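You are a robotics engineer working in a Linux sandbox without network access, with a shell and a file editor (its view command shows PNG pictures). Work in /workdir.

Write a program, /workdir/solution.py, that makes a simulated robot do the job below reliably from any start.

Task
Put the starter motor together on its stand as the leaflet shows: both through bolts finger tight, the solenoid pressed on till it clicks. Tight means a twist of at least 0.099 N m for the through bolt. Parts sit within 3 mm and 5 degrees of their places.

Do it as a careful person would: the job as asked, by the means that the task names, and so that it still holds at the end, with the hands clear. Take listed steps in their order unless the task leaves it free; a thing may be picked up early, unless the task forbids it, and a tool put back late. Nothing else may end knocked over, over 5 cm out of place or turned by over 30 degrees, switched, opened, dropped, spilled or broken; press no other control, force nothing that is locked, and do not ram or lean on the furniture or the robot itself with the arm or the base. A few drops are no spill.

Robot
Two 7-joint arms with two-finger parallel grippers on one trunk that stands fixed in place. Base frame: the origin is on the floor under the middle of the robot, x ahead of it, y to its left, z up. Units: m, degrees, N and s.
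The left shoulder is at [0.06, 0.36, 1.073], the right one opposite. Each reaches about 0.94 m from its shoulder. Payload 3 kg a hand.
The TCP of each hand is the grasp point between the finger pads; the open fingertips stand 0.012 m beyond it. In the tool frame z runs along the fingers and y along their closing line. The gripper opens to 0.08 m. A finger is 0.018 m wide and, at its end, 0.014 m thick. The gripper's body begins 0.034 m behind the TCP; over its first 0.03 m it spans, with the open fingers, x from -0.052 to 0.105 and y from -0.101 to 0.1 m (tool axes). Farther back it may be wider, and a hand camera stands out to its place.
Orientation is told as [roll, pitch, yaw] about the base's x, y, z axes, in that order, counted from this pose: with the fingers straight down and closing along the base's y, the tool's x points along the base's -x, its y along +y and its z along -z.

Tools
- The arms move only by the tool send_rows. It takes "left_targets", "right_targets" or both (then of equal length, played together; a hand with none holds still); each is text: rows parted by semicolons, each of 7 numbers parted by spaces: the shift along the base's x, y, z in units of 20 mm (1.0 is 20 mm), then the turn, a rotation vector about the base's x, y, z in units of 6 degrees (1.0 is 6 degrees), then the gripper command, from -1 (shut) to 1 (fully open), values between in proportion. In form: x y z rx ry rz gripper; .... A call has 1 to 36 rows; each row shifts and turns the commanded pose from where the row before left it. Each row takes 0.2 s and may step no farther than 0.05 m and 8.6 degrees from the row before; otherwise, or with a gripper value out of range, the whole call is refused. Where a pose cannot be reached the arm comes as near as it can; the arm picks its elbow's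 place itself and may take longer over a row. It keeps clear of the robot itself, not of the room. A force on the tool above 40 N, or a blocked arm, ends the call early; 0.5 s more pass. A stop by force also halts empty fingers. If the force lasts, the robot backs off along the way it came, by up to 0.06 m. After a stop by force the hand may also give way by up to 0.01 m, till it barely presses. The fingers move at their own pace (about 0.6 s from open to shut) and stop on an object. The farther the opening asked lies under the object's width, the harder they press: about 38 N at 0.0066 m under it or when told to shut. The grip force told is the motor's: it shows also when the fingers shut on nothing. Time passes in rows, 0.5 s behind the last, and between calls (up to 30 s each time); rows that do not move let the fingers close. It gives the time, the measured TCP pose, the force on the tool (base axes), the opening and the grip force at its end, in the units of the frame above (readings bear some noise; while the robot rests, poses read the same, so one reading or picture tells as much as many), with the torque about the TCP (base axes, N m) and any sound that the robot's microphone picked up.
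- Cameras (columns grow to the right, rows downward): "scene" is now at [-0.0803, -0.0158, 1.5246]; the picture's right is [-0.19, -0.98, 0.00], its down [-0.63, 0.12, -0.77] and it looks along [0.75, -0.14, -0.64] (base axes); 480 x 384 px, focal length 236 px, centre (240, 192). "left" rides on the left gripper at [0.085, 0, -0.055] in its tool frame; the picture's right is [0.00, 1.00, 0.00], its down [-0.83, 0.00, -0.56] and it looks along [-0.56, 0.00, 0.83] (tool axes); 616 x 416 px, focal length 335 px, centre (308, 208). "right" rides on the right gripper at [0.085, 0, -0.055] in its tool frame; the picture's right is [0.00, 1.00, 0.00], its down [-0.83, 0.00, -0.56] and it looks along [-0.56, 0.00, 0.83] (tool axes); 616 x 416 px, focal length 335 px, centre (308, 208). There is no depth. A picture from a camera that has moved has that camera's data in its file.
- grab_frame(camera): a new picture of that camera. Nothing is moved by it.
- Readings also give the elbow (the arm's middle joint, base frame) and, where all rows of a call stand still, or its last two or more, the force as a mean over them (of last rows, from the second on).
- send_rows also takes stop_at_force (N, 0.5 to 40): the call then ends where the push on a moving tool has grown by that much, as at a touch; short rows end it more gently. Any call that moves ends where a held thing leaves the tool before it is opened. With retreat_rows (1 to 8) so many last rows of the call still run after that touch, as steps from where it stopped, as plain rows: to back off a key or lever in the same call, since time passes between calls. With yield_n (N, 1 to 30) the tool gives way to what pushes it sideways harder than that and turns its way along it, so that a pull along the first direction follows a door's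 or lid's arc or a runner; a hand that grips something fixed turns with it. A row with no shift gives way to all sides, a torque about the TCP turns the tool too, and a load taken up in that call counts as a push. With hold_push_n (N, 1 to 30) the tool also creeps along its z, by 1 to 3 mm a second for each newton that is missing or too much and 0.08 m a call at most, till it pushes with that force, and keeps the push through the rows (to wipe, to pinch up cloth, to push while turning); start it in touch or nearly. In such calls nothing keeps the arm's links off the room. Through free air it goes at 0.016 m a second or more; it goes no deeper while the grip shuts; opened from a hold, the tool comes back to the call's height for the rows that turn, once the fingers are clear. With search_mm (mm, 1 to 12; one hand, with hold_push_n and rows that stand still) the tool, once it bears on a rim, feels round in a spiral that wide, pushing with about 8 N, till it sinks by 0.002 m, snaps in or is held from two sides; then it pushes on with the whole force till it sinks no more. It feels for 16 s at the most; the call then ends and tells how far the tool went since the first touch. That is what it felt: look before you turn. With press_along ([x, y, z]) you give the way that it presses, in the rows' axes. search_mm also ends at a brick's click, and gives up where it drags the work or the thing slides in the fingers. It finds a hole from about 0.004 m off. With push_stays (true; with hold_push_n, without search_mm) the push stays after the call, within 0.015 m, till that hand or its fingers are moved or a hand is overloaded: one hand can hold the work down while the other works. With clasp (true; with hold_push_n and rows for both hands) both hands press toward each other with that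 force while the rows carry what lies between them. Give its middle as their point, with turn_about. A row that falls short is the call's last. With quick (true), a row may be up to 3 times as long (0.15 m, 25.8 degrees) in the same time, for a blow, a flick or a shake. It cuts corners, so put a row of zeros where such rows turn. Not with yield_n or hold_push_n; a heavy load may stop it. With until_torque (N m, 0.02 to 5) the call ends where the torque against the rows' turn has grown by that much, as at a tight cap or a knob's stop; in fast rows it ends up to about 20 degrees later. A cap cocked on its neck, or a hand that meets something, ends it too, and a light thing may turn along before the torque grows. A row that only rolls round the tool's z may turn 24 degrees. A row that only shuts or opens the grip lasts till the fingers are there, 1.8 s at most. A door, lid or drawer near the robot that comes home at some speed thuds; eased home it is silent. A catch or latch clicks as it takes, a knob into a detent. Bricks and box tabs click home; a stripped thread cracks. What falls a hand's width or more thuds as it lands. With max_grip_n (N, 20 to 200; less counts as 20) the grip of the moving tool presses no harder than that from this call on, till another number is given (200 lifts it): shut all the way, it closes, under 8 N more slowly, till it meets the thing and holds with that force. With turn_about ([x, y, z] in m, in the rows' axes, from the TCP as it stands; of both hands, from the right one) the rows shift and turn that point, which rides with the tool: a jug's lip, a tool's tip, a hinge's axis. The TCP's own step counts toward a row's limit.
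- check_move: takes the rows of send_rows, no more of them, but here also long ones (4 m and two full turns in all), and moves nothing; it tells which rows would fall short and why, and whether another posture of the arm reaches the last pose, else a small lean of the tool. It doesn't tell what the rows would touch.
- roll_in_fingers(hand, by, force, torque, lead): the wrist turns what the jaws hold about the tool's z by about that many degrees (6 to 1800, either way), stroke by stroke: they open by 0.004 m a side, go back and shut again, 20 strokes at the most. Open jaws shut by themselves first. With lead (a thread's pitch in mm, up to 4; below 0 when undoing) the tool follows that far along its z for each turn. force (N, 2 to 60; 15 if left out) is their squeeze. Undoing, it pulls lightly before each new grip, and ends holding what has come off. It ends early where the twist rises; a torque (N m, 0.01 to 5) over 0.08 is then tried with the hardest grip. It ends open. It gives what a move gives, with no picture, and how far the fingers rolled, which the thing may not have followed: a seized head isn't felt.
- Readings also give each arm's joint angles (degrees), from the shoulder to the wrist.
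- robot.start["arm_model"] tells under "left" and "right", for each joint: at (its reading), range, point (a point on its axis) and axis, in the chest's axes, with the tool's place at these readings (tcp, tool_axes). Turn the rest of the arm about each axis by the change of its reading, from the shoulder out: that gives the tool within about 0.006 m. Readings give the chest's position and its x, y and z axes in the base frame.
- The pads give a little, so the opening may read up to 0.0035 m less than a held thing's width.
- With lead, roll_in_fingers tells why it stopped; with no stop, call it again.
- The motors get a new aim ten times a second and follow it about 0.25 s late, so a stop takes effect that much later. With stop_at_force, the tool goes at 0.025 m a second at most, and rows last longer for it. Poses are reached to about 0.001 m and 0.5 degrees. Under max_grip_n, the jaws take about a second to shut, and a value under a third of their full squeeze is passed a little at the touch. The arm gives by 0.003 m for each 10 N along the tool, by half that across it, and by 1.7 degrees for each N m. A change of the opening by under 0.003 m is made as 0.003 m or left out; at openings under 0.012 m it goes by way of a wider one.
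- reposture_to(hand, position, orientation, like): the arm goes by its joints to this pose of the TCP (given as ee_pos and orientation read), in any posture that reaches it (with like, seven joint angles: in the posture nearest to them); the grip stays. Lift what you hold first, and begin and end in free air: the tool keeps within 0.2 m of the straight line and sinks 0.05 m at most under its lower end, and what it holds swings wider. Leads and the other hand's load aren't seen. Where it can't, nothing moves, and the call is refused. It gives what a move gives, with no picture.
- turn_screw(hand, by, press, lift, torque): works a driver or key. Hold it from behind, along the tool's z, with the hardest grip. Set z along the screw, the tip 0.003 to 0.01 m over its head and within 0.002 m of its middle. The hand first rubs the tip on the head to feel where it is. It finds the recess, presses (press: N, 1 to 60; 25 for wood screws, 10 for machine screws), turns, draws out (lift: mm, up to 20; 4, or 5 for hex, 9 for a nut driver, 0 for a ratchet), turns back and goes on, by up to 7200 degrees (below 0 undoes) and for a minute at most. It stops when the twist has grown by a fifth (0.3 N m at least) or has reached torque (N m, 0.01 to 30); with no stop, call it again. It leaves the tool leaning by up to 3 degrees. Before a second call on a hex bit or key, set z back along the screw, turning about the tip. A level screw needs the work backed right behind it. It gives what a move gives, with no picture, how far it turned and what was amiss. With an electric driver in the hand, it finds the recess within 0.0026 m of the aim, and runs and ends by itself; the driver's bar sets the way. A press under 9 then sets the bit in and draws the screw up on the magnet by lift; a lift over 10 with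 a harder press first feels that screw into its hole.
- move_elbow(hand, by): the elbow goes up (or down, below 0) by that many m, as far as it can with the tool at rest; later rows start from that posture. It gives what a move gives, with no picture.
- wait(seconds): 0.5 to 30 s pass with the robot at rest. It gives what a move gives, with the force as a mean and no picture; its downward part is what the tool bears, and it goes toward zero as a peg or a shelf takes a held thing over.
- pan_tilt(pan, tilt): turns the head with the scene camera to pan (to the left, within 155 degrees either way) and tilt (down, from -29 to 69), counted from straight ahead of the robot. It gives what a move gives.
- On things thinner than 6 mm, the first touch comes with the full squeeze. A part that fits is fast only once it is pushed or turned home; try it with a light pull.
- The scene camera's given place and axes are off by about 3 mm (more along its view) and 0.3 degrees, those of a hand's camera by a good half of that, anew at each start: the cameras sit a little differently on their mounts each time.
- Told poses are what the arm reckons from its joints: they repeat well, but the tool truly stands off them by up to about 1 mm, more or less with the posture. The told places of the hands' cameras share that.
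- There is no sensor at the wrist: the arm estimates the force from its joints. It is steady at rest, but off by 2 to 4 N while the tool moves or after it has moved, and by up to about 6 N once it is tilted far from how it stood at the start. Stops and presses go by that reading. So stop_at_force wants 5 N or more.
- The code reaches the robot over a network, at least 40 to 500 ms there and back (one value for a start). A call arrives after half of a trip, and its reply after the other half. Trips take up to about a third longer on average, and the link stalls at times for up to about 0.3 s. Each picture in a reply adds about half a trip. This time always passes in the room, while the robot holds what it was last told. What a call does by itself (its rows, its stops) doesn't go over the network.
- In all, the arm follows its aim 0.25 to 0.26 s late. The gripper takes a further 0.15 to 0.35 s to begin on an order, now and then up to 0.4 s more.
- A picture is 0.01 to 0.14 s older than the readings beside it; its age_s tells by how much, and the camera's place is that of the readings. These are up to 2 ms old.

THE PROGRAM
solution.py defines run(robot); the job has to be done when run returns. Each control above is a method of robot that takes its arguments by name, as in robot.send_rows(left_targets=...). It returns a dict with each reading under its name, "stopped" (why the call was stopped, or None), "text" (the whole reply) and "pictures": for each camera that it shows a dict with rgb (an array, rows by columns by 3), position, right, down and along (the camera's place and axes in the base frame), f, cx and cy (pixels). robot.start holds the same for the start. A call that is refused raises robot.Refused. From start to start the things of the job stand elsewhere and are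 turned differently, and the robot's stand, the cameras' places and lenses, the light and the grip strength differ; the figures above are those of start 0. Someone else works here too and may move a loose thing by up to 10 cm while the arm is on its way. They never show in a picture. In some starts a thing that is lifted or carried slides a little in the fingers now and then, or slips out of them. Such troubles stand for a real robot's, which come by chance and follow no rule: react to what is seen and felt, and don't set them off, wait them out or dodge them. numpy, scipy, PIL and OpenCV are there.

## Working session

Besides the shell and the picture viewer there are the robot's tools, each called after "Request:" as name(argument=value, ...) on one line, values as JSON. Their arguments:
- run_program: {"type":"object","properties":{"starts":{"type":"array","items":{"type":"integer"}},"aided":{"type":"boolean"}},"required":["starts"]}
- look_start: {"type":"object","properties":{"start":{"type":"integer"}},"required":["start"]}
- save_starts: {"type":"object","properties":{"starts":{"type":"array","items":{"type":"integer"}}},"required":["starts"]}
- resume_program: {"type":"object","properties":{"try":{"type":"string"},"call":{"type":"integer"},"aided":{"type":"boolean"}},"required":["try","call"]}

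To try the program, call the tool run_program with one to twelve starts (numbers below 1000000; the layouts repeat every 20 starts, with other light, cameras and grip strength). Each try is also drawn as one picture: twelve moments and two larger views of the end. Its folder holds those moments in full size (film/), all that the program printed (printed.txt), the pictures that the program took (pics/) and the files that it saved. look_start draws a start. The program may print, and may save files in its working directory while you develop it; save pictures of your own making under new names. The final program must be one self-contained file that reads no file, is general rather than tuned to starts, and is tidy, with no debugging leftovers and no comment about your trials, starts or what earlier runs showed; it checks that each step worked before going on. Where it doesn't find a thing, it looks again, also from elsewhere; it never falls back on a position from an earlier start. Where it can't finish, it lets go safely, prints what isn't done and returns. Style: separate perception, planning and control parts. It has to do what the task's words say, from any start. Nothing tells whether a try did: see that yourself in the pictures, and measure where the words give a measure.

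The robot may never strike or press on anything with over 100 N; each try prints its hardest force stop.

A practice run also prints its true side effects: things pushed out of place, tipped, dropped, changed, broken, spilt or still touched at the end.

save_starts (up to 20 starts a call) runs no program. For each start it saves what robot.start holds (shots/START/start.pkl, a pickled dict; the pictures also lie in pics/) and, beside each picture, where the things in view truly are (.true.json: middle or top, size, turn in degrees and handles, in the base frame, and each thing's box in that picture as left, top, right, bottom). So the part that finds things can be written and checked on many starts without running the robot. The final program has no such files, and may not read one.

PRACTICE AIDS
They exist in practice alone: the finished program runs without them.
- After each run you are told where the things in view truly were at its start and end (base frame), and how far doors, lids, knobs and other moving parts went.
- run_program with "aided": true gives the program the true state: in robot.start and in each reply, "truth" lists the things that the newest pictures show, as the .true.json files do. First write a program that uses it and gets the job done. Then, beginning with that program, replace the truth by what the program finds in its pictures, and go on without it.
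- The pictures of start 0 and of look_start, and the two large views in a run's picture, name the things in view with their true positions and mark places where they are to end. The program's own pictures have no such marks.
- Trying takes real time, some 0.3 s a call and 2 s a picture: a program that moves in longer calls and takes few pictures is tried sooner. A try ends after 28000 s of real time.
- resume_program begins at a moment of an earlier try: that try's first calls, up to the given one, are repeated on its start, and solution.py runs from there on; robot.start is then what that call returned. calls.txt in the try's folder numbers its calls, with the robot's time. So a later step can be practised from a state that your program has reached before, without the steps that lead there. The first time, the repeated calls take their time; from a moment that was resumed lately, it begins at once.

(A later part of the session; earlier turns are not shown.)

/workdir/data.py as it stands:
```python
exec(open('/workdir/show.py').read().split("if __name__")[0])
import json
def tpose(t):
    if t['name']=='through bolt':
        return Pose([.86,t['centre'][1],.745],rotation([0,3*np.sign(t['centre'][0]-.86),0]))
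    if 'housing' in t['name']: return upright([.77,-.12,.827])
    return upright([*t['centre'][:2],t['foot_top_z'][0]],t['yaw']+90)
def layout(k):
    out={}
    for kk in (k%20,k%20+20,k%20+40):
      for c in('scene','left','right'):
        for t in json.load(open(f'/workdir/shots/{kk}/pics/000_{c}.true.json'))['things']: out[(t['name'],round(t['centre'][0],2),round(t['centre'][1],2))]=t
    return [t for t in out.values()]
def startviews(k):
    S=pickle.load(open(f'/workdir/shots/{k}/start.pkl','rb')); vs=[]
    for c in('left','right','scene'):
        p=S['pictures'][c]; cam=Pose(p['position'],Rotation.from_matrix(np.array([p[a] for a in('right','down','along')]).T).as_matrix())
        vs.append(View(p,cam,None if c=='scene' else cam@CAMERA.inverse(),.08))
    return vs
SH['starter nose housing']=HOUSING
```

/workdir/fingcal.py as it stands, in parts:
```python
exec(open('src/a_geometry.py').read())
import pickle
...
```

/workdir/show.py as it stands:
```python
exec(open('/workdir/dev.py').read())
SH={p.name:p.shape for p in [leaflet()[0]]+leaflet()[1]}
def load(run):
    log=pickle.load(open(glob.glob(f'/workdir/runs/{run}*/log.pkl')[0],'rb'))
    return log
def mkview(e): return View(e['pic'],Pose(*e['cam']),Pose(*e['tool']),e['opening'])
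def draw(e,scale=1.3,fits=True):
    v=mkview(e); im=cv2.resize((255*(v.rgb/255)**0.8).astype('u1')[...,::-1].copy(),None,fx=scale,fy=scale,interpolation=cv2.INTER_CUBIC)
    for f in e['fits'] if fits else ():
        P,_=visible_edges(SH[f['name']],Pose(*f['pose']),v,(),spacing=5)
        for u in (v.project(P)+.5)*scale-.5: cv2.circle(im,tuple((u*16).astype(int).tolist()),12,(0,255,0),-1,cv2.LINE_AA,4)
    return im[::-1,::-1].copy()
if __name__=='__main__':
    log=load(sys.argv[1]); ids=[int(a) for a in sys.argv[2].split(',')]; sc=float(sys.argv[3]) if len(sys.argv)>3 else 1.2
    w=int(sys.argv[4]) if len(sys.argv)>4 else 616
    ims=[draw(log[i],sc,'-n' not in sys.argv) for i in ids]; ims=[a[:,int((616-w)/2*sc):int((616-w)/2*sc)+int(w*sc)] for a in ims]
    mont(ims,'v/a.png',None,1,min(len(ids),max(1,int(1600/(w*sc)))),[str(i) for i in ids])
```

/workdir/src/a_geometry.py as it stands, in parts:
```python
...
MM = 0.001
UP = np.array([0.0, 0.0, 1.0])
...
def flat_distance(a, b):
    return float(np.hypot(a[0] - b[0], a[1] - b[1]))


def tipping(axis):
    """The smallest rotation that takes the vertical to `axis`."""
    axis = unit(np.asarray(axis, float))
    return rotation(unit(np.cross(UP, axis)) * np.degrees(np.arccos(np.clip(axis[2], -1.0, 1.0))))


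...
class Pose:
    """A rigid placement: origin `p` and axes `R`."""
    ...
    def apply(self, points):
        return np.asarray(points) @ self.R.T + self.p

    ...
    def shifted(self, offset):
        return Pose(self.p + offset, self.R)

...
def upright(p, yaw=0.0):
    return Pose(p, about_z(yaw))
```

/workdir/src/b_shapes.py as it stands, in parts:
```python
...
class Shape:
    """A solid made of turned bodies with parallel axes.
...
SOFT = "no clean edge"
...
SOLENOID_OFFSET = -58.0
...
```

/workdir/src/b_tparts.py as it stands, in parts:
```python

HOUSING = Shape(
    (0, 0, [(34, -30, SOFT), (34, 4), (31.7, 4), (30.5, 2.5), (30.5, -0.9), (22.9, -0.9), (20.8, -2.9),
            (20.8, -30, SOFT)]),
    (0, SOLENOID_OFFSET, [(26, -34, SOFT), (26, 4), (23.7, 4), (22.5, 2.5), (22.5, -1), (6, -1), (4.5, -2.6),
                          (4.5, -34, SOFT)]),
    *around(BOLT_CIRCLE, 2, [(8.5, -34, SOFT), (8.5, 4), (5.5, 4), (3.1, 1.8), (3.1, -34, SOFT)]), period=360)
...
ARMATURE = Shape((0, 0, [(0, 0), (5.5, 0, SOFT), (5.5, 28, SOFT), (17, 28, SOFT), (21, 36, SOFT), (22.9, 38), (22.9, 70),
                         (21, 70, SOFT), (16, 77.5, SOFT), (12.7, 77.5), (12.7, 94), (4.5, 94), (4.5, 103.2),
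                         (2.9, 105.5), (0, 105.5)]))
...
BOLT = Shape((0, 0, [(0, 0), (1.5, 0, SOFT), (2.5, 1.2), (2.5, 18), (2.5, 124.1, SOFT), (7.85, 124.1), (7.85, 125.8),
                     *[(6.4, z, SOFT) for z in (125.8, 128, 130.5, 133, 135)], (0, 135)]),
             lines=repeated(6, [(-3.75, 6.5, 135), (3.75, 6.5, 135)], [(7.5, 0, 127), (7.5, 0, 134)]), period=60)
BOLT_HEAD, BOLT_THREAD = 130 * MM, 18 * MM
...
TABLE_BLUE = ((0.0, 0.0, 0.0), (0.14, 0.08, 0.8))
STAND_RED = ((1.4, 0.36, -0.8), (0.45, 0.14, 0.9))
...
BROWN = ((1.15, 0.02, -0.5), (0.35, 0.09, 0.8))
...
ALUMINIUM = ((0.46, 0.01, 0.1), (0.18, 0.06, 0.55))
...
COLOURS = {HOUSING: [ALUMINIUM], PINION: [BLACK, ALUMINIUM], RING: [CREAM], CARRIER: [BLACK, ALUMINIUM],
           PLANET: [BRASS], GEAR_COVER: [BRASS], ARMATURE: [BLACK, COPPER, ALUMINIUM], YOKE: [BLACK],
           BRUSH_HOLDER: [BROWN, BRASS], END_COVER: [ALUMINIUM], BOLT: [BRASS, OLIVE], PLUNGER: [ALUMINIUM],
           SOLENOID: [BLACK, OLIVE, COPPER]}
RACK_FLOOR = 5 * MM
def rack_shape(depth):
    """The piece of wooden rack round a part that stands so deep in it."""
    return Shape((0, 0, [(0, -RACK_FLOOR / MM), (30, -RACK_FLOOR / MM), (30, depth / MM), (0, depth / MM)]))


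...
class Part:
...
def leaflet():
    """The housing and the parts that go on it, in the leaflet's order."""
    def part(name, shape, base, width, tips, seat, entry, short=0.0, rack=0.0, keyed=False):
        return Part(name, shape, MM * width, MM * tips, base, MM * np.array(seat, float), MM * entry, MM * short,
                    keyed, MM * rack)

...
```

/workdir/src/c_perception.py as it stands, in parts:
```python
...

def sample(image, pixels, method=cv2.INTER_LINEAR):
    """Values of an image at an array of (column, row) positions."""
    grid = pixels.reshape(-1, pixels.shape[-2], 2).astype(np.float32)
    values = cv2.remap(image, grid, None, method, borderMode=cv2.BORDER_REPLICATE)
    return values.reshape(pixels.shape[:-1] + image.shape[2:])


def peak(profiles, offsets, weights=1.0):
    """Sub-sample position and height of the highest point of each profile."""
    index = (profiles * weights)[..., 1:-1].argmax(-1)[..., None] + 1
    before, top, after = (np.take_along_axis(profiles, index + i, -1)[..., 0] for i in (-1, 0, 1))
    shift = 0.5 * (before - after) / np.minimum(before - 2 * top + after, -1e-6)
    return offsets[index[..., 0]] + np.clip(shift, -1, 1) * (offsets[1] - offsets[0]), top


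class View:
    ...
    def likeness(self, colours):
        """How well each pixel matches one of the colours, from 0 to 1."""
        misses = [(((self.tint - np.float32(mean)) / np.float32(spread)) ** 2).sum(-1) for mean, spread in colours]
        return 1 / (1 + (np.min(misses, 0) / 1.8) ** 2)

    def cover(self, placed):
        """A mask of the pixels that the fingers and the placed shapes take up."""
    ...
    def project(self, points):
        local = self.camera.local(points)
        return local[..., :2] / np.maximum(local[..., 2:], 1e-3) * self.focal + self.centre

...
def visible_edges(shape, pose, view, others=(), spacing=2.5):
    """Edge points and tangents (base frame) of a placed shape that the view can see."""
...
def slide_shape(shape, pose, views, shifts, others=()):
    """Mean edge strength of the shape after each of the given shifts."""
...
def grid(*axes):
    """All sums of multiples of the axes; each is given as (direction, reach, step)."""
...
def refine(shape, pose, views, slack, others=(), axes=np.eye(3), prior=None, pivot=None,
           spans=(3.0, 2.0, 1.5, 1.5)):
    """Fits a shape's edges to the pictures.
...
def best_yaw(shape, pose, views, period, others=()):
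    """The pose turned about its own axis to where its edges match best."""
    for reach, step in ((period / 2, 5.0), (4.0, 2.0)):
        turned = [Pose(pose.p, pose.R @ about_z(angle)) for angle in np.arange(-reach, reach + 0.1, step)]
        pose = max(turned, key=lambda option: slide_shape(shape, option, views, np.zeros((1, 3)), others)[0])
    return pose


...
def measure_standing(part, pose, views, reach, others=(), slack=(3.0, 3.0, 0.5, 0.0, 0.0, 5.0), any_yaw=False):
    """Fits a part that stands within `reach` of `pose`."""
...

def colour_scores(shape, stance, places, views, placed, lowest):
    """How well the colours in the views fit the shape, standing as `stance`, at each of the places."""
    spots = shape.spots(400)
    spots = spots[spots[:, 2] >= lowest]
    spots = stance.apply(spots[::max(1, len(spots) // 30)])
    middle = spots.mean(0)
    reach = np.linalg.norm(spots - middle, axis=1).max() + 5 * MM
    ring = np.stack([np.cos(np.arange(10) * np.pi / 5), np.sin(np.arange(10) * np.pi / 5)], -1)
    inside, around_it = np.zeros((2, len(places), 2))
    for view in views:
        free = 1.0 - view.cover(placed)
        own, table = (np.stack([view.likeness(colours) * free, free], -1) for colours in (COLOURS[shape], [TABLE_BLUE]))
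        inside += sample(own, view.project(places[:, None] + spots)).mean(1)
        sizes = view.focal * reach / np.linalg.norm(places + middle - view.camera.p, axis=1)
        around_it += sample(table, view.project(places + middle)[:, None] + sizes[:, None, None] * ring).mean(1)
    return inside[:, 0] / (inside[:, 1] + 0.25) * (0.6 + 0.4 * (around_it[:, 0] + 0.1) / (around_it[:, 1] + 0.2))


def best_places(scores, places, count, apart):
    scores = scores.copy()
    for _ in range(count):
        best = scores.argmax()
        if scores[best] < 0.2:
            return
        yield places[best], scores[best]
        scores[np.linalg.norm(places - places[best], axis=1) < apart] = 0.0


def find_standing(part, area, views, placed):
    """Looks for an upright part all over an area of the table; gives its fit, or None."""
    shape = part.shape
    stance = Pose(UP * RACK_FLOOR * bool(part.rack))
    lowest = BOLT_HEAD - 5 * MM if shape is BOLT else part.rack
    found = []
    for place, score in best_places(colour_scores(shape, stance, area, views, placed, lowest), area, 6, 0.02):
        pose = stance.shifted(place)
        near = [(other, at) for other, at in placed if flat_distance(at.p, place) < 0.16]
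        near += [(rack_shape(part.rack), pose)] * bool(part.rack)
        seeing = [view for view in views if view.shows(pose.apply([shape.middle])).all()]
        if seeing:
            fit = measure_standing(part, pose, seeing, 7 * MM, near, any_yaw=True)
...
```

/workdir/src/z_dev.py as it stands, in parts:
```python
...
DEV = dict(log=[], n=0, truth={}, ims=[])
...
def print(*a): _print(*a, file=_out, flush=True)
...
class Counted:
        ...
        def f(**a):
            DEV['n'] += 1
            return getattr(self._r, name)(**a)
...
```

Request:
run_program(starts=[2,3,4,5,6,7], aided=true)

```text
start 2: the program ran to its end; ended at 28 s after 25 calls; force stops 0; side effects: none; picture: runs/016_start2/film.png
truly, at the start (base frame, m): pinion drive middle [0.62, 0.037, 0.763], turned -72.0 degrees; ring gear middle [0.613, 0.123, 0.752], turned -111.0 degrees; planet carrier middle [0.86, 0.06, 0.79], turned -90.0 degrees; planet gear middle [0.677, -0.15, 0.746], turned -115.0 degrees; planet gear middle [0.583, -0.098, 0.746], turned -66.0 degrees; planet gear middle [0.634, -0.164, 0.746], turned -96.0 degrees; gear cover middle [0.741, 0.166, 0.749], turned -108.0 degrees; armature middle [0.86, 0.14, 0.798], turned -90.0 degrees; field yoke middle [0.763, -0.266, 0.774], turned -99.0 degrees; brush holder middle [0.752, 0.038, 0.748], turned -84.0 degrees; end cover middle [0.701, -0.43, 0.755], turned -93.0 degrees; solenoid plunger middle [0.86, -0.305, 0.77], turned -90.0 degrees; through bolt middle [0.857, -0.36, 0.812], turned -90.0 degrees; through bolt middle [0.863, -0.415, 0.812], turned -90.0 degrees; solenoid middle [0.62, -0.291, 0.777], turned -108.0 degrees; starter nose housing middle [0.77, -0.142, 0.79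], turned -90.0 degrees
truly, at the end (base frame, m): pinion drive middle [0.62, 0.037, 0.763], turned -72.0 degrees; ring gear middle [0.613, 0.123, 0.752], turned -111.0 degrees; planet carrier middle [0.86, 0.06, 0.79], turned -90.0 degrees; planet gear middle [0.677, -0.15, 0.746], turned -115.0 degrees; planet gear middle [0.583, -0.098, 0.746], turned -66.0 degrees; planet gear middle [0.634, -0.164, 0.746], turned -96.0 degrees; gear cover middle [0.741, 0.166, 0.749], turned -108.0 degrees; armature middle [0.86, 0.14, 0.798], turned -90.0 degrees; field yoke middle [0.763, -0.266, 0.774], turned -99.0 degrees; brush holder middle [0.752, 0.038, 0.748], turned -84.0 degrees; end cover middle [0.701, -0.43, 0.755], turned -93.0 degrees; solenoid plunger middle [0.86, -0.305, 0.77], turned -90.0 degrees; solenoid middle [0.62, -0.291, 0.777], turned -108.0 degrees; starter nose housing middle [0.77, -0.142, 0.79], turned -90.0 degrees

start 3: the program ran to its end; ended at 31 s after 25 calls; force stops 0; side effects: none; picture: runs/016_start3/film.png
truly, at the start (base frame, m): pinion drive middle [0.66, 0.031, 0.763], turned -83.0 degrees; ring gear middle [0.621, 0.163, 0.752], turned -79.0 degrees; planet carrier middle [0.86, 0.06, 0.79], turned -90.0 degrees; planet gear middle [0.658, -0.167, 0.746], turned -66.0 degrees; planet gear middle [0.714, -0.229, 0.746], turned -88.0 degrees; planet gear middle [0.576, -0.075, 0.746], turned -103.0 degrees; gear cover middle [0.727, 0.133, 0.749], turned -72.0 degrees; armature middle [0.86, 0.14, 0.798], turned -90.0 degrees; field yoke middle [0.732, -0.309, 0.774], turned -90.0 degrees; brush holder middle [0.76, 0.03, 0.748], turned -96.0 degrees; end cover middle [0.686, -0.412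, 0.755], turned -67.0 degrees; solenoid plunger middle [0.86, -0.305, 0.77], turned -90.0 degrees; through bolt middle [0.857, -0.36, 0.812], turned -90.0 degrees; through bolt middle [0.863, -0.415, 0.812], turned -90.0 degrees; solenoid middle [0.649, -0.311, 0.777], turned -76.0 degrees; starter nose housing middle [0.77, -0.142, 0.79], turned -90.0 degrees
truly, at the end (base frame, m): pinion drive middle [0.66, 0.031, 0.763], turned -83.0 degrees; ring gear middle [0.621, 0.163, 0.752], turned -79.0 degrees; planet carrier middle [0.86, 0.06, 0.79], turned -90.0 degrees; planet gear middle [0.658, -0.167, 0.746], turned -66.0 degrees; planet gear middle [0.714, -0.229, 0.746], turned -88.0 degrees; planet gear middle [0.576, -0.075, 0.746], turned -103.0 degrees; gear cover middle [0.727, 0.133, 0.749], turned -72.0 degrees; armature middle [0.86, 0.14, 0.798], turned -90.0 degrees; field yoke middle [0.732, -0.309, 0.774], turned -90.0 degrees; brush holder middle [0.76, 0.03, 0.748], turned -96.0 degrees; end cover middle [0.686, -0.412, 0.755], turned -67.0 degrees; solenoid plunger middle [0.86, -0.305, 0.77], turned -90.0 degrees; through bolt middle [0.863, -0.415, 0.812], turned -90.0 degrees; solenoid middle [0.649, -0.311, 0.777], turned -76.0 degrees; starter nose housing middle [0.77, -0.142, 0.79], turned -90.0 degrees

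start 4: the program ran to its end; ended at 30 s after 25 calls; force stops 0; side effects: none; picture: runs/016_start4/film.png
truly, at the start (base frame, m): pinion drive middle [0.599, 0.058, 0.763], turned -74.0 degrees; ring gear middle [0.649, 0.142, 0.752], turned -92.0 degrees; planet carrier middle [0.86, 0.06, 0.79], turned -90.0 degrees; planet gear middle [0.614, -0.044, 0.746], turned -122.0 degrees; planet gear middle [0.667, -0.122, 0.746], turned -93.0 degrees; planet gear middle [0.628, -0.116, 0.746], turned -105.0 degrees; gear cover middle [0.763, 0.129, 0.749], turned -90.0 degrees; armature middle [0.86, 0.14, 0.798], turned -90.0 degrees; field yoke middle [0.744, -0.286, 0.774], turned -103.0 degrees; brush holder middle [0.703, 0.026, 0.748], turned -106.0 degrees; end cover middle [0.695, -0.424, 0.755], turned -69.0 degrees; solenoid plunger middle [0.86, -0.305, 0.77], turned -90.0 degrees; through bolt middle [0.857, -0.36, 0.812], turned -90.0 degrees; through bolt middle [0.863, -0.415, 0.812], turned -90.0 degrees; solenoid middle [0.578, -0.276, 0.777], turned -98.0 degrees; starter nose housing middle [0.77, -0.142, 0.79], turned -90.0 degrees
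truly, at the end (base frame, m): pinion drive middle [0.599, 0.058, 0.763], turned -74.0 degrees; ring gear middle [0.649, 0.142, 0.752], turned -92.0 degrees; planet carrier middle [0.86, 0.06, 0.79], turned -90.0 degrees; planet gear middle [0.614, -0.044, 0.746], turned -122.0 degrees; planet gear middle [0.667, -0.122, 0.746], turned -93.0 degrees; planet gear middle [0.628, -0.116, 0.746], turned -105.0 degrees; gear cover middle [0.763, 0.129, 0.749], turned -90.0 degrees; armature middle [0.86, 0.14, 0.798], turned -90.0 degrees; field yoke middle [0.744, -0.286, 0.774], turned -103.0 degrees; brush holder middle [0.703, 0.026, 0.748], turned -106.0 degrees; end cover middle [0.695, -0.424, 0.755], turned -69.0 degrees; solenoid plunger middle [0.86, -0.305, 0.77], turned -90.0 degrees; solenoid middle [0.578, -0.276, 0.777], turned -98.0 degrees; starter nose housing middle [0.77, -0.142, 0.79], turned -90.0 degrees

start 5: the program ran to its end; ended at 28 s after 25 calls; force stops 0; side effects: none; picture: runs/016_start5/film.png
truly, at the start (base frame, m): pinion drive middle [0.643, 0.029, 0.763], turned -75.0 degrees; ring gear middle [0.616, 0.116, 0.752], turned -105.0 degrees; planet carrier middle [0.86, 0.06, 0.79], turned -90.0 degrees; planet gear middle [0.596, -0.063, 0.746], turned -80.0 degrees; planet gear middle [0.637, -0.072, 0.746], turned -62.0 degrees; planet gear middle [0.64, -0.274, 0.746], turned -116.0 degrees; gear cover middle [0.761, 0.188, 0.749], turned -87.0 degrees; armature middle [0.86, 0.14, 0.798], turned -90.0 degrees; field yoke middle [0.718, -0.283, 0.774], turned -73.0 degrees; brush holder middle [0.781, 0.031, 0.748], turned -71.0 degrees; end cover middle [0.642, -0.418, 0.755], turned -86.0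 degrees; solenoid plunger middle [0.86, -0.305, 0.77], turned -90.0 degrees; through bolt middle [0.857, -0.36, 0.812], turned -90.0 degrees; through bolt middle [0.863, -0.415, 0.812], turned -90.0 degrees; solenoid middle [0.605, -0.332, 0.777], turned -59.0 degrees; starter nose housing middle [0.77, -0.142, 0.79], turned -90.0 degrees
truly, at the end (base frame, m): pinion drive middle [0.643, 0.029, 0.763], turned -75.0 degrees; ring gear middle [0.616, 0.116, 0.752], turned -105.0 degrees; planet carrier middle [0.86, 0.06, 0.79], turned -90.0 degrees; planet gear middle [0.596, -0.063, 0.746], turned -80.0 degrees; planet gear middle [0.637, -0.072, 0.746], turned -62.0 degrees; planet gear middle [0.64, -0.274, 0.746], turned -116.0 degrees; gear cover middle [0.761, 0.188, 0.749], turned -87.0 degrees; armature middle [0.86, 0.14, 0.798], turned -90.0 degrees; field yoke middle [0.718, -0.283, 0.774], turned -73.0 degrees; brush holder middle [0.781, 0.031, 0.748], turned -71.0 degrees; end cover middle [0.642, -0.418, 0.755], turned -86.0 degrees; solenoid plunger middle [0.86, -0.305, 0.77], turned -90.0 degrees; solenoid middle [0.605, -0.332, 0.777], turned -59.0 degrees; starter nose housing middle [0.77, -0.142, 0.79], turned -90.0 degrees

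start 6: the program ran to its end; ended at 27 s after 25 calls; force stops 0; side effects: none; picture: runs/016_start6/film.png
truly, at the start (base frame, m): pinion drive middle [0.593, 0.008, 0.763], turned -69.0 degrees; ring gear middle [0.661, 0.189, 0.752], turned -57.0 degrees; planet carrier middle [0.86, 0.06, 0.79], turned -90.0 degrees; planet gear middle [0.573, -0.155, 0.746], turned -66.0 degrees; planet gear middle [0.6, -0.231, 0.746], turned -90.0 degrees; planet gear middle [0.589, -0.081, 0.746], turned -97.0 degrees; gear cover middle [0.778, 0.179, 0.749], turned -108.0 degrees; armature middle [0.86, 0.14, 0.798], turned -90.0 degrees; field yoke middle [0.718, -0.276, 0.774], turned -104.0 degrees; brush holder middle [0.742, 0.071, 0.748], turned -103.0 degrees; end cover middle [0.754, -0.386, 0.755], turned -67.0 degrees; solenoid plunger middle [0.86, -0.305, 0.77], turned -90.0 degrees; through bolt middle [0.857, -0.36, 0.812], turned -90.0 degrees; through bolt middle [0.863, -0.415, 0.812], turned -90.0 degrees; solenoid middle [0.631, -0.347, 0.777], turned -115.0 degrees; starter nose housing middle [0.77, -0.142, 0.79], turned -90.0 degrees
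truly, at the end (base frame, m): pinion drive middle [0.593, 0.008, 0.763], turned -69.0 degrees; ring gear middle [0.661, 0.189, 0.752], turned -57.0 degrees; planet carrier middle [0.86, 0.06, 0.79], turned -90.0 degrees; planet gear middle [0.573, -0.155, 0.746], turned -66.0 degrees; planet gear middle [0.6, -0.231, 0.746], turned -90.0 degrees; planet gear middle [0.589, -0.081, 0.746], turned -97.0 degrees; gear cover middle [0.778, 0.179, 0.749], turned -108.0 degrees; armature middle [0.86, 0.14, 0.798], turned -90.0 degrees; field yoke middle [0.718, -0.276, 0.774], turned -104.0 degrees; brush holder middle [0.742, 0.071, 0.748], turned -103.0 degrees; end cover middle [0.754, -0.386, 0.755], turned -67.0 degrees; solenoid plunger middle [0.86, -0.305, 0.77], turned -90.0 degrees; solenoid middle [0.631, -0.347, 0.777], turned -115.0 degrees; starter nose housing middle [0.77, -0.142, 0.79], turned -90.0 degrees

start 7: the program ran to its end; ended at 30 s after 25 calls; force stops 0; side effects: none; picture: runs/016_start7/film.png
truly, at the start (base frame, m): pinion drive middle [0.658, -0.001, 0.763], turned -93.0 degrees; ring gear middle [0.608, 0.111, 0.752], turned -111.0 degrees; planet carrier middle [0.86, 0.06, 0.79], turned -90.0 degrees; planet gear middle [0.664, -0.083, 0.746], turned -53.0 degrees; planet gear middle [0.623, -0.093, 0.746], turned -104.0 degrees; planet gear middle [0.602, -0.129, 0.746], turned -116.0 degrees; gear cover middle [0.748, 0.172, 0.749], turned -105.0 degrees; armature middle [0.86, 0.14, 0.798], turned -90.0 degrees; field yoke middle [0.729, -0.278, 0.774], turned -68.0 degrees; brush holder middle [0.748, 0.008, 0.748], turned -123.0 degrees; end cover middle [0.735, -0.439, 0.755], turned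 -99.0 degrees; solenoid plunger middle [0.86, -0.305, 0.77], turned -90.0 degrees; through bolt middle [0.857, -0.36, 0.812], turned -90.0 degrees; through bolt middle [0.863, -0.415, 0.812], turned -90.0 degrees; solenoid middle [0.624, -0.296, 0.777], turned -118.0 degrees; starter nose housing middle [0.77, -0.142, 0.79], turned -90.0 degrees
truly, at the end (base frame, m): pinion drive middle [0.658, -0.001, 0.763], turned -93.0 degrees; ring gear middle [0.608, 0.111, 0.752], turned -111.0 degrees; planet carrier middle [0.86, 0.06, 0.79], turned -90.0 degrees; planet gear middle [0.664, -0.083, 0.746], turned -53.0 degrees; planet gear middle [0.623, -0.093, 0.746], turned -104.0 degrees; planet gear middle [0.602, -0.129, 0.746], turned -116.0 degrees; gear cover middle [0.748, 0.172, 0.749], turned -105.0 degrees; armature middle [0.86, 0.14, 0.798], turned -90.0 degrees; field yoke middle [0.729, -0.278, 0.774], turned -68.0 degrees; brush holder middle [0.748, 0.008, 0.748], turned -123.0 degrees; end cover middle [0.735, -0.439, 0.755], turned -99.0 degrees; solenoid plunger middle [0.86, -0.305, 0.77], turned -90.0 degrees; through bolt middle [0.857, -0.36, 0.812], turned -90.0 degrees; through bolt middle [0.863, -0.415, 0.812], turned -90.0 degrees; solenoid middle [0.624, -0.296, 0.777], turned -118.0 degrees; starter nose housing middle [0.77, -0.142, 0.79], turned -90.0 degrees
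```

```bash
cd /workdir; ls runs; cat runs/016*2/out.txt | head -20
```

```text
002_start1
003_start0
004_start0
005_start0
006_start0
009_start3
010_start1
010_start8
011_start1
012_start0
013_start1
014_start1
015_start1
016_start2
016_start3
016_start4
016_start5
016_start6
016_start7
glide left [-0.4  0.3  0.6] [-0.  -0.1  0. ] 
glide left [-0.6  0.  -0.5] [-0.1  0.  -0.1] 
glide left [0.2 0.  0.3] [-0.1 -0.1 -0.1] 
glide left [ 0.  -0.3  0.3] [-0.1  0.  -0.2] 
glide right [ 0.1 -0.3  0. ] [ 0.1 -0.1  0.2] 
glide right [0.1 0.1 0.1] [ 0.2  0.1 -0.2] 
glide right [-0.1  0.  -0.4] [ 0.2  0.1 -0.2] 
glide right [-0.2  0.7 -0.4] [-0.1  0.1  0. ] 
glide right [ 0.3 -0.2 -0.3] [-0.1 -0.   0.1] 
```

```bash
cd /workdir; python3 show.py 016_start2 0,1,2,3,5,6 0.85 616 -n
```

```text
(no output)
```

View /workdir/v/a.png

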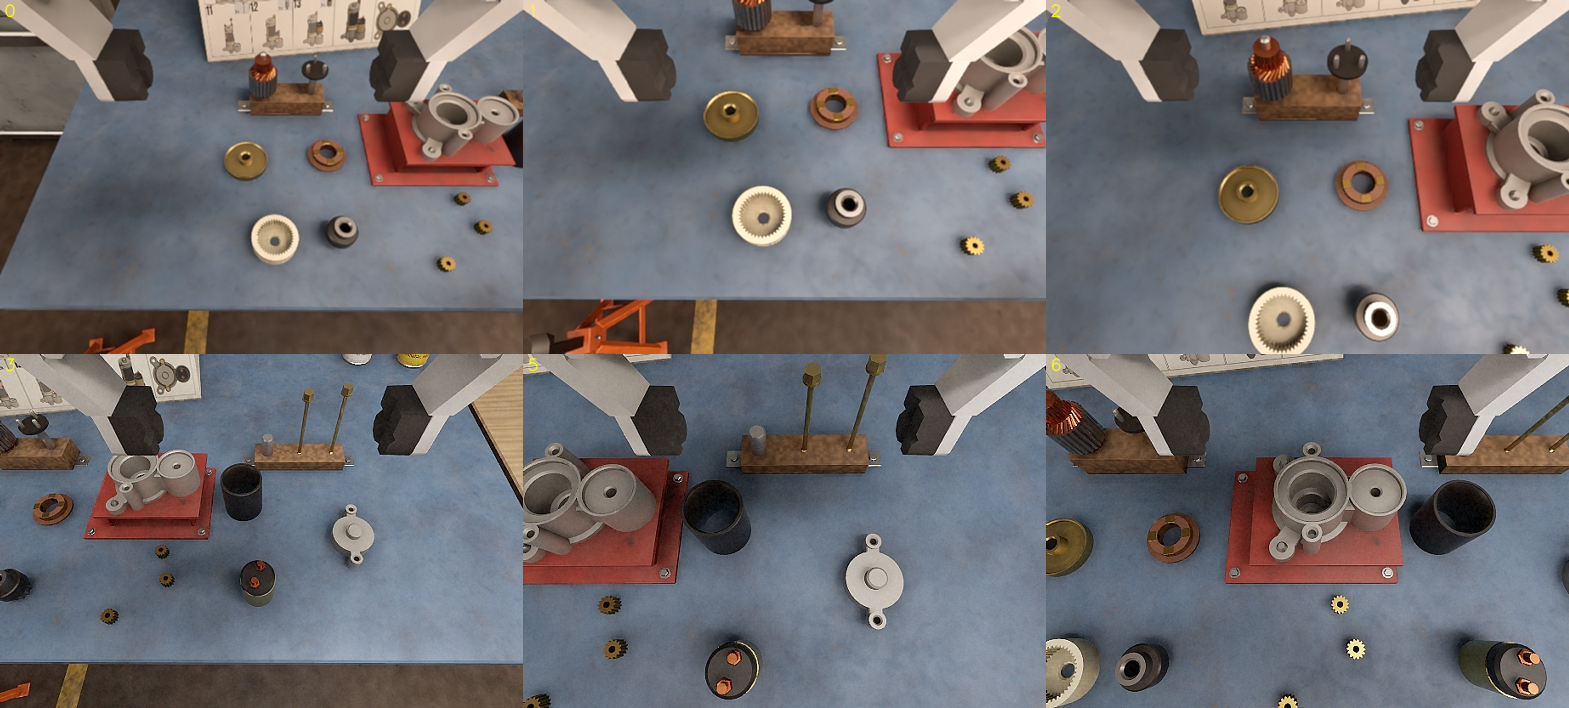

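```bash
cd /workdir; python3 - <<'EOF'
s=open('src/c_perception.py').read()
i=s.index('def colour_scores')
s=s[:i]+'''def colour_scores(shape, stance, places, views, placed, lowest):
    """How well the colours in the views fit the shape, standing as `stance`, at each of the places."""
    spots = shape.spots(400)
    spots = spots[spots[:, 2] >= lowest]
    spots = stance.apply(spots[::max(1, len(spots) // 24)])
    middle = spots.mean(0)
    reach = np.linalg.norm(spots - middle, axis=1).max() + 5 * MM
    ring = np.stack([np.cos(np.arange(8) * np.pi / 4), np.sin(np.arange(8) * np.pi / 4)], -1)
    total, weight = np.full(len(places), 0.3 * np.log(0.1)), np.full(len(places), 0.3)
    for view in views:
        free = 1.0 - view.cover(placed)
        own, table = (np.stack([view.likeness(colours) * free, free], -1) for colours in (COLOURS[shape], [TABLE_BLUE]))
        centres = view.project(places + middle)
        shown = ((centres > 0) & (centres < view.size)).all(1)
        if shown.any():
            inside = sample(own, view.project(places[shown, None] + spots)).mean(1)
            sizes = view.focal * reach / np.linalg.norm(places[shown] + middle - view.camera.p, axis=1)
            outside = sample(table, centres[shown, None] + sizes[:, None, None] * ring).mean(1)
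            score = inside[:, 0] / (inside[:, 1] + 0.01) * (0.5 + 0.5 * (outside[:, 0] + 0.1) / (outside[:, 1] + 0.2))
            total[shown] += inside[:, 1] ** 2 * np.log(score + 0.03)
            weight[shown] += inside[:, 1] ** 2
    return np.exp(total / weight)


def best_places(scores, places, count, apart):
    scores = scores.copy()
    for _ in range(count):
        best = scores.argmax()
        if scores[best] < max(0.15, 0.5 * scores.max()):
            return
        yield places[best], scores[best]
        scores[np.linalg.norm(places - places[best], axis=1) < apart] = 0.0


def clearest(views, shape, pose, others, count):
    """The views that show most of the placed shape."""
    amounts = [len(visible_edges(shape, pose, view, others, spacing=5.0)[0]) for view in views]
    return [views[i] for i in np.argsort(amounts)[::-1][:count] if amounts[i] > 0.3 * max(amounts)]


def find_standing(part, area, views, placed):
    """Looks for an upright part all over an area of the table; gives its fit, or None."""
    shape = part.shape
    stance = Pose(UP * RACK_FLOOR * bool(part.rack))
    lowest = BOLT_HEAD - 5 * MM if shape is BOLT else part.rack
    found = []
    for place, score in best_places(colour_scores(shape, stance, area, views, placed, lowest), area, 6, 0.02):
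        pose = stance.shifted(place)
        near = [(other, at) for other, at in placed if flat_distance(at.p, place) < 0.16]
        near += [(rack_shape(part.rack), pose)] * bool(part.rack)
        fits = [measure_standing(part, pose, [view], 7 * MM, near, any_yaw=True) for view in clearest(views, shape, pose, near, 2)]
        if fits:
            fit = max(fits, key=lambda option: option.support)
            found.append((np.mean([option.support for option in fits]) * score ** 0.5, fit))
            dev_cand(part, fit, score, found[-1][0])  #DEV
    merit, fit = max(found, key=lambda entry: entry[0], default=(0.0, None))
    return fit if merit > 0.33 else None
'''
open('src/c_perception.py','w').write(s)
EOF
cat > t4.py <<'EOF'
exec(open('data.py').read())
import time
C=[]
def dev_cand(part,fit,score,merit): C.append((merit,fit,score))
def dev_note(*a): pass
for k in sys.argv[1:]:
    log=load(k); vs=[mkview(e) for e in log[:8]]; T=pickle.load(open(glob.glob(f'runs/{k}*/T.pkl')[0],'rb')); housing,parts=leaflet(); housing.pose=upright([.77,-.12,.827])
    placed=[(HOUSING,housing.pose)]
    area=grid(([1,0,0],.23,.004),([0,1,0],.47,.004))+[.71,-.12,.74]
    t0=time.time(); out=[]
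    for p in sorted(parts,key=lambda p:(bool(p.rack) and p.shape is not ARMATURE,-p.shape.radius)):
        C.clear(); t1=time.time(); f=find_standing(p,area,vs,placed)
        tr=[tpose(t) for t in T if t['name']==p.name]
        mid=p.shape.middle if p.shape is not BOLT else UP*.13
        err=lambda f:min([np.linalg.norm(f.pose.apply(mid)-P.apply(mid)) for P in tr] or [9])*1e3
        good=max([(m,f.support,s) for m,f,s in C if err(f)<6] or [(0,0,0)]); bad=max([(m,f.support,s) for m,f,s in C if err(f)>=6] or [(0,0,0)])
        out.append('%s%s %.2f/%.2f/%.2f>%.2f'%(p.name[:9],' e%.1f'%err(f) if f and err(f)<6 else ' MISS' if f is None else ' WRONG',*good,bad[0]))
        if f: placed.append((p.shape,f.pose))
    print(k,'%.0fs'%(time.time()-t0),' | '.join(out))
EOF
python3 t4.py 016_start2 016_start3 016_start4 & python3 t4.py 016_start5 016_start6 016_start7; wait
```

```text
016_start5 13s end cover e1.0 0.64/0.82/0.62>0.19 | gear cove e1.2 0.52/0.70/0.65>0.15 | ring gear e2.2 0.59/0.88/0.55>0.21 | field yok e1.5 0.67/0.94/0.55>0.17 | brush hol MISS 0.00/0.00/0.00>0.22 | armature e1.9 0.50/0.73/0.49>0.23 | solenoid e1.2 0.58/0.83/0.54>0.19 | pinion dr e0.9 0.56/0.77/0.59>0.22 | planet ge e0.7 0.51/0.84/0.44>0.21 | planet ge e1.6 0.45/0.72/0.41>0.21 | planet ge e0.7 0.44/0.77/0.38>0.21 | planet ca e1.6 0.55/0.83/0.49>0.26 | solenoid  e1.9 0.36/0.59/0.45>0.25 | through b e1.4 0.62/0.86/0.52>0.38 | through b e5.6 0.59/0.86/0.48>0.18
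016_start6 13s end cover e1.1 0.57/0.73/0.64>0.13 | gear cove e0.7 0.55/0.71/0.64>0.18 | ring gear e0.7 0.63/0.89/0.53>0.16 | field yok e0.7 0.63/0.85/0.57>0.10 | brush hol e0.7 0.66/0.87/0.59>0.22 | armature e1.2 0.51/0.77/0.47>0.23 | solenoid e0.8 0.51/0.72/0.57>0.16 | pinion dr e0.2 0.58/0.84/0.59>0.21 | planet ge e0.4 0.58/0.82/0.53>0.14 | planet ge e0.4 0.44/0.70/0.46>0.14 | planet ge e1.1 0.39/0.69/0.37>0.14 | planet ca e0.3 0.61/0.85/0.53>0.26 | solenoid  MISS 0.32/0.56/0.47>0.27 | through b e1.5 0.59/0.87/0.55>0.30 | through b e1.2 0.57/0.81/0.54>0.30
016_start7 12s end cover e1.0 0.64/0.80/0.65>0.16 | gear cove e0.6 0.50/0.65/0.62>0.17 | ring gear e1.5 0.57/0.91/0.55>0.22 | field yok e0.9 0.69/0.90/0.59>0.13 | brush hol e0.8 0.65/0.83/0.62>0.22 | armature e2.1 0.49/0.79/0.46>0.25 | solenoid e0.2 0.63/0.87/0.59>0.17 | pinion dr e0.4 0.62/0.82/0.65>0.24 | planet ge e0.7 0.54/0.82/0.51>0.17 | planet ge e0.7 0.48/0.66/0.57>0.17 | planet ge e0.3 0.45/0.63/0.53>0.17 | planet ca e0.9 0.54/0.80/0.46>0.25 | solenoid  e0.9 0.38/0.55/0.49>0.26 | through b e1.8 0.64/0.88/0.54>0.32 | through b e1.8 0.63/0.86/0.57>0.24
016_start2 13s end cover e0.6 0.68/0.85/0.65>0.17 | gear cove e0.5 0.52/0.65/0.64>0.13 | ring gear e0.9 0.42/0.62/0.52>0.17 | field yok e0.9 0.64/0.93/0.52>0.16 | brush hol e1.0 0.67/0.91/0.59>0.25 | armature e2.1 0.48/0.72/0.49>0.25 | solenoid e0.8 0.62/0.81/0.58>0.19 | pinion dr e0.6 0.51/0.67/0.59>0.17 | planet ge e0.7 0.54/0.78/0.51>0.21 | planet ge e0.7 0.52/0.81/0.50>0.21 | planet ge e0.6 0.48/0.79/0.44>0.21 | planet ca e0.9 0.58/0.78/0.56>0.21 | solenoid  e1.6 0.46/0.73/0.46>0.21 | through b e1.3 0.68/0.91/0.56>0.35 | through b e1.8 0.64/0.89/0.55>0.35
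016_start3 13s end cover e0.6 0.66/0.86/0.63>0.17 | gear cove e0.6 0.57/0.77/0.61>0.22 | ring gear e0.5 0.64/0.91/0.54>0.17 | field yok e0.5 0.65/0.87/0.56>0.17 | brush hol e0.5 0.68/0.89/0.61>0.23 | armature e0.6 0.53/0.79/0.51>0.23 | solenoid e0.9 0.61/0.88/0.61>0.18 | pinion dr e0.4 0.66/0.86/0.62>0.21 | planet ge e0.6 0.51/0.71/0.58>0.21 | planet ge e0.2 0.51/0.74/0.51>0.21 | planet ge e0.7 0.50/0.69/0.54>0.21 | planet ca e0.2 0.62/0.84/0.54>0.29 | solenoid  e0.8 0.39/0.75/0.49>0.23 | through b e1.9 0.64/0.91/0.54>0.33 | through b e0.5 0.64/0.86/0.56>0.23
016_start4 12s end cover e1.6 0.61/0.81/0.58>0.22 | gear cove e0.5 0.55/0.74/0.63>0.13 | ring gear e0.4 0.63/0.89/0.56>0.19 | field yok e0.9 0.66/0.87/0.59>0.14 | brush hol e0.3 0.65/0.88/0.56>0.22 | armature e1.6 0.49/0.74/0.45>0.26 | solenoid e1.6 0.63/0.90/0.55>0.18 | pinion dr e0.2 0.59/0.77/0.60>0.26 | planet ge e0.7 0.56/0.78/0.53>0.21 | planet ge e0.5 0.53/0.75/0.53>0.21 | planet ge e0.8 0.47/0.71/0.45>0.21 | planet ca e0.8 0.59/0.82/0.52>0.24 | solenoid  e0.3 0.46/0.73/0.49>0.32 | through b e1.7 0.65/0.89/0.54>0.32 | through b e2.9 0.65/0.89/0.53>0.32
```

```bash
cd /workdir; python3 - <<'EOF'
s=open('src/c_perception.py').read()
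old=s[s.index('def sample('):s.index('def peak(')]
new='''def sample(image, pixels, method=cv2.INTER_LINEAR):
    """Values of an image at an array of (column, row) positions."""
    count = pixels.size // 2
    table = np.zeros((count // 256 + 1, 256, 2), np.float32)
    table.reshape(-1, 2)[:count] = pixels.reshape(-1, 2)
    values = cv2.remap(image, table, None, method, borderMode=cv2.BORDER_REPLICATE)
    return values.reshape((-1,) + image.shape[2:])[:count].reshape(pixels.shape[:-1] + image.shape[2:])


'''
s=s.replace(old,new)
i=s.index('def colour_scores')
s=s[:i]+'''def colour_scores(spots, colours, places, views, placed=(), ground=(TABLE_BLUE,)):
    """How well the views show the colours on the spots, and the ground round them, for each of the places."""
    middle = spots.mean(0)
    reach = np.linalg.norm(spots - middle, axis=1).max() + 5 * MM
    total, weight = np.full(len(places), 0.3 * np.log(0.1)), np.full(len(places), 0.3)
    for view in views:
        free = 1.0 - view.cover(placed)
        own, other = (np.stack([view.likeness(palette) * free, free], -1) for palette in (colours, ground))
        centres = view.project(places + middle)
        shown = ((centres > 0) & (centres < view.size)).all(1)
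        inside = sample(own, view.project(places[shown, None] + spots)).mean(1)
        sizes = view.focal * reach / np.linalg.norm(places[shown] + middle - view.camera.p, axis=1)
        outside = sample(other, centres[shown, None] + sizes[:, None, None] * circle(1.0, 0.0, 8)[:, :2]).mean(1)
        score = inside[:, 0] / (inside[:, 1] + 0.01) * (0.5 + 0.5 * (outside[:, 0] + 0.1) / (outside[:, 1] + 0.2))
        total[shown] += inside[:, 1] ** 2 * np.log(score + 0.03)
        weight[shown] += inside[:, 1] ** 2
    return np.exp(total / weight)


def best_places(scores, places, count, apart):
    """The best few of the places, each some way from the better ones, with their scores."""
    scores, least = scores.copy(), 0.5 * scores.max()
    for _ in range(count):
        best = scores.argmax()
        if scores[best] <= least:
            return
        yield places[best], scores[best]
        scores[np.linalg.norm(places - places[best], axis=1) < apart] = 0.0


def clearest(views, shape, pose, others, count):
    """The views that show most of the placed shape."""
    amounts = [len(visible_edges(shape, pose, view, others, spacing=5.0)[0]) for view in views]
    return [views[i] for i in np.argsort(amounts)[::-1][:count] if amounts[i] > 0.3 * max(amounts)]


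def find_housing(space, views):
    """Looks for the nose housing on its red stand at all the places given; gives its fit, or None."""
    body = np.concatenate([circle(26 * MM, 0.0, 6), circle(12 * MM, -10 * MM, 3)])
    plate = np.concatenate([circle(50 * MM, -40 * MM, 8), circle(66 * MM, -76 * MM, 8)])
    scores = (colour_scores(body, [ALUMINIUM], space, views, ground=[STAND_RED])
              * colour_scores(plate, [STAND_RED], space, views))
    fits = []
    for place, _ in best_places(scores, space, 3, 0.04):
        seeing = clearest(views, HOUSING_BORE, Pose(place), (), 3)
        shifts = grid(([1, 0, 0], 0.03, 0.002), ([0, 1, 0], 0.03, 0.002), (UP, 0.036, 0.003))
        for shift, _ in best_places(slide_shape(HOUSING_BORE, Pose(place), seeing, shifts), shifts, 3, 0.008):
            pose = best_yaw(HOUSING, Pose(place + shift), seeing, HOUSING.period)
            fits.append(refine(HOUSING, pose, seeing[:1], np.array([4.0, 4.0, 6.0, 0.0, 0.0, 5.0]), spans=(4.0, 3.0, 2.0, 1.5, 1.5)))
            dev_note("housing", dev_mm(place), dev_mm(shift), dev_mm(fits[-1].pose.p), fits[-1].pose.yaw, fits[-1].support)  #DEV
    return max((fit for fit in fits if fit.support > 0.5), key=lambda fit: fit.support, default=None)


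def find_standing(part, area, views, placed):
    """Looks for an upright part all over an area of the table; gives its fit, or None."""
    shape = part.shape
    stance = Pose(UP * RACK_FLOOR * bool(part.rack))
    spots = shape.spots(400)
    spots = spots[spots[:, 2] >= (BOLT_HEAD - 5 * MM if shape is BOLT else part.rack)]
    scores = colour_scores(stance.apply(spots[::max(1, len(spots) // 24)]), COLOURS[shape], area, views, placed,
                           [TABLE_BLUE] + [BROWN] * bool(part.rack))
    found = []
    for place, score in best_places(scores, area, 10, max(0.02, shape.radius)):
        pose = stance.shifted(place)
        near = [(other, at) for other, at in placed if flat_distance(at.p, place) < 0.16]
        near += [(rack_shape(part.rack), pose)] * bool(part.rack)
        fits = [measure_standing(part, pose, [view], 7 * MM, near, any_yaw=True) for view in clearest(views, shape, pose, near, 2)]
        if fits:
            fit = max(fits, key=lambda option: option.support)
            found.append((np.mean([option.support for option in fits]) * score ** 0.5, fit))
            dev_cand(part, fit, score, found[-1][0])  #DEV
    merit, fit = max(found, key=lambda entry: entry[0], default=(0.0, None))
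    return fit if merit > 0.3 else None
'''
open('src/c_perception.py','w').write(s)
s=open('src/a_geometry.py').read()
s=s.replace('''def tipping(''','''def circle(radius, height, count):
    angles = 2 * np.pi * np.arange(count) / count
    return np.stack([radius * np.cos(angles), radius * np.sin(angles), np.full(count, height)], -1)


def tipping(''')
open('src/a_geometry.py','w').write(s)
s=open('src/b_tparts.py').read()
old=s[s.index('HOUSING = Shape('):s.index('    (0, SOLENOID_OFFSET, [(26')]
s=s.replace(old,'''MAIN_BORE = (0, 0, [(34, -30, SOFT), (34, 4), (31.7, 4), (30.5, 2.5), (30.5, -0.9), (22.9, -0.9), (20.8, -2.9),
                    (20.8, -30, SOFT)])
HOUSING_BORE = Shape(MAIN_BORE)
HOUSING = Shape(
    MAIN_BORE,
''')
open('src/b_tparts.py','w').write(s)
EOF
cat > t6.py <<'EOF'
exec(open('data.py').read())
import time
def dev_mm(v): return (np.asarray(v)*1e3).round(1)
def dev_note(*a): 
    if '-v' in sys.argv: print(*a)
for k in sys.argv[1:]:
    if k=='-v': continue
    log=load(k); vs=[mkview(log[i]) for i in (0,3,7)]
    t0=time.time()
    f=find_housing(grid(([1,0,0],.22,.012),([0,1,0],.45,.012),(UP,.1,.02))+[.7,-.1,.82],vs)
    print(k,'%.1fs'%(time.time()-t0),f and (dev_mm(f.pose.p),round(f.pose.yaw,1),round(f.support,2)))
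EOF
python3 t6.py 016_start2 -v;  python3 t6.py 016_start{3,4,5,6,7} & python3 t4.py 016_start5 016_start6; wait
```

```text
housing [ 760. -112.  840.] [ 12.  -8. -15.] [ 770.2 -120.7  826.5] -0.11516209337952307 0.8402470946311951
housing [ 760. -112.  840.] [ 6. -8. -9.] [ 770.1 -120.6  826.6] -0.11154111139334312 0.8372153043746948
housing [ 760. -112.  840.] [ 18.  -8. -21.] [ 770.3 -120.7  826.4] -0.11871704804095327 0.8384604454040527
housing [ 748. -124.  800.] [22.  4. 27.] [ 770.2 -120.7  826.5] -0.11460467216838181 0.8380021452903748
housing [ 748. -124.  800.] [28.  4. 21.] [ 770.3 -120.7  826.5] -0.11924863181975716 0.8369672894477844
housing [ 748. -124.  800.] [16.  4. 33.] [ 770.1 -120.6  826.6] -0.1106683367280969 0.8384966850280762
housing [ 784. -112.  760.] [16. -4. 36.] [ 800.4 -116.3  795.1] 105.02861889313728 0.34826523065567017
housing [ 784. -112.  760.] [ 22. -10.  33.] [ 803.3 -122.4  796. ] 104.40759335563898 0.3777924180030823
housing [ 784. -112.  760.] [24. -2. 30.] [ 809.2 -115.1  787.2] 0.4212763188517106 0.37513047456741333
016_start2 7.2s (array([ 770.2, -120.7,  826.5]), -0.1, 0.84)
016_start5 16s end cover e1.0 0.64/0.82/0.62>0.19 | gear cove e1.2 0.52/0.70/0.65>0.10 | ring gear e2.2 0.59/0.88/0.55>0.21 | field yok e1.5 0.67/0.94/0.55>0.17 | brush hol e1.9 0.60/0.84/0.52>0.22 | armature e1.9 0.53/0.73/0.54>0.24 | solenoid e1.2 0.58/0.83/0.54>0.14 | pinion dr e0.9 0.56/0.77/0.59>0.25 | planet ge e0.7 0.51/0.84/0.44>0.21 | planet ge e1.6 0.45/0.72/0.41>0.21 | planet ge e0.7 0.44/0.77/0.38>0.21 | planet ca e1.6 0.58/0.83/0.54>0.27 | solenoid  e1.9 0.39/0.59/0.53>0.28 | through b e1.4 0.63/0.86/0.54>0.39 | through b e5.6 0.60/0.86/0.50>0.22
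016_start6 16s end cover e1.1 0.57/0.73/0.64>0.00 | gear cove e0.7 0.55/0.71/0.64>0.11 | ring gear e0.7 0.63/0.89/0.53>0.17 | field yok e0.7 0.63/0.85/0.57>0.19 | brush hol e0.7 0.66/0.87/0.59>0.23 | armature e1.2 0.53/0.76/0.52>0.28 | solenoid e0.8 0.51/0.72/0.57>0.21 | pinion dr e0.2 0.58/0.84/0.59>0.23 | planet ge e0.4 0.58/0.82/0.53>0.09 | planet ge e0.4 0.44/0.70/0.46>0.14 | planet ge e1.1 0.39/0.69/0.37>0.15 | planet ca e0.3 0.64/0.85/0.60>0.26 | solenoid  e1.2 0.35/0.58/0.53>0.28 | through b e1.5 0.60/0.87/0.57>0.30 | through b e1.2 0.58/0.81/0.56>0.30
016_start3 9.9s (array([ 769.4, -120.4,  827.1]), 0.0, 0.79)
016_start4 9.4s (array([ 769.9, -120.3,  825.8]), -0.3, 0.81)
016_start5 9.1s (array([ 769.4, -121.5,  827.4]), -0.0, 0.74)
016_start6 9.7s (array([ 769.8, -120.6,  827. ]), -0.2, 0.66)
016_start7 9.4s (array([ 769.6, -121. ,  826.6]), -0.0, 0.81)
```

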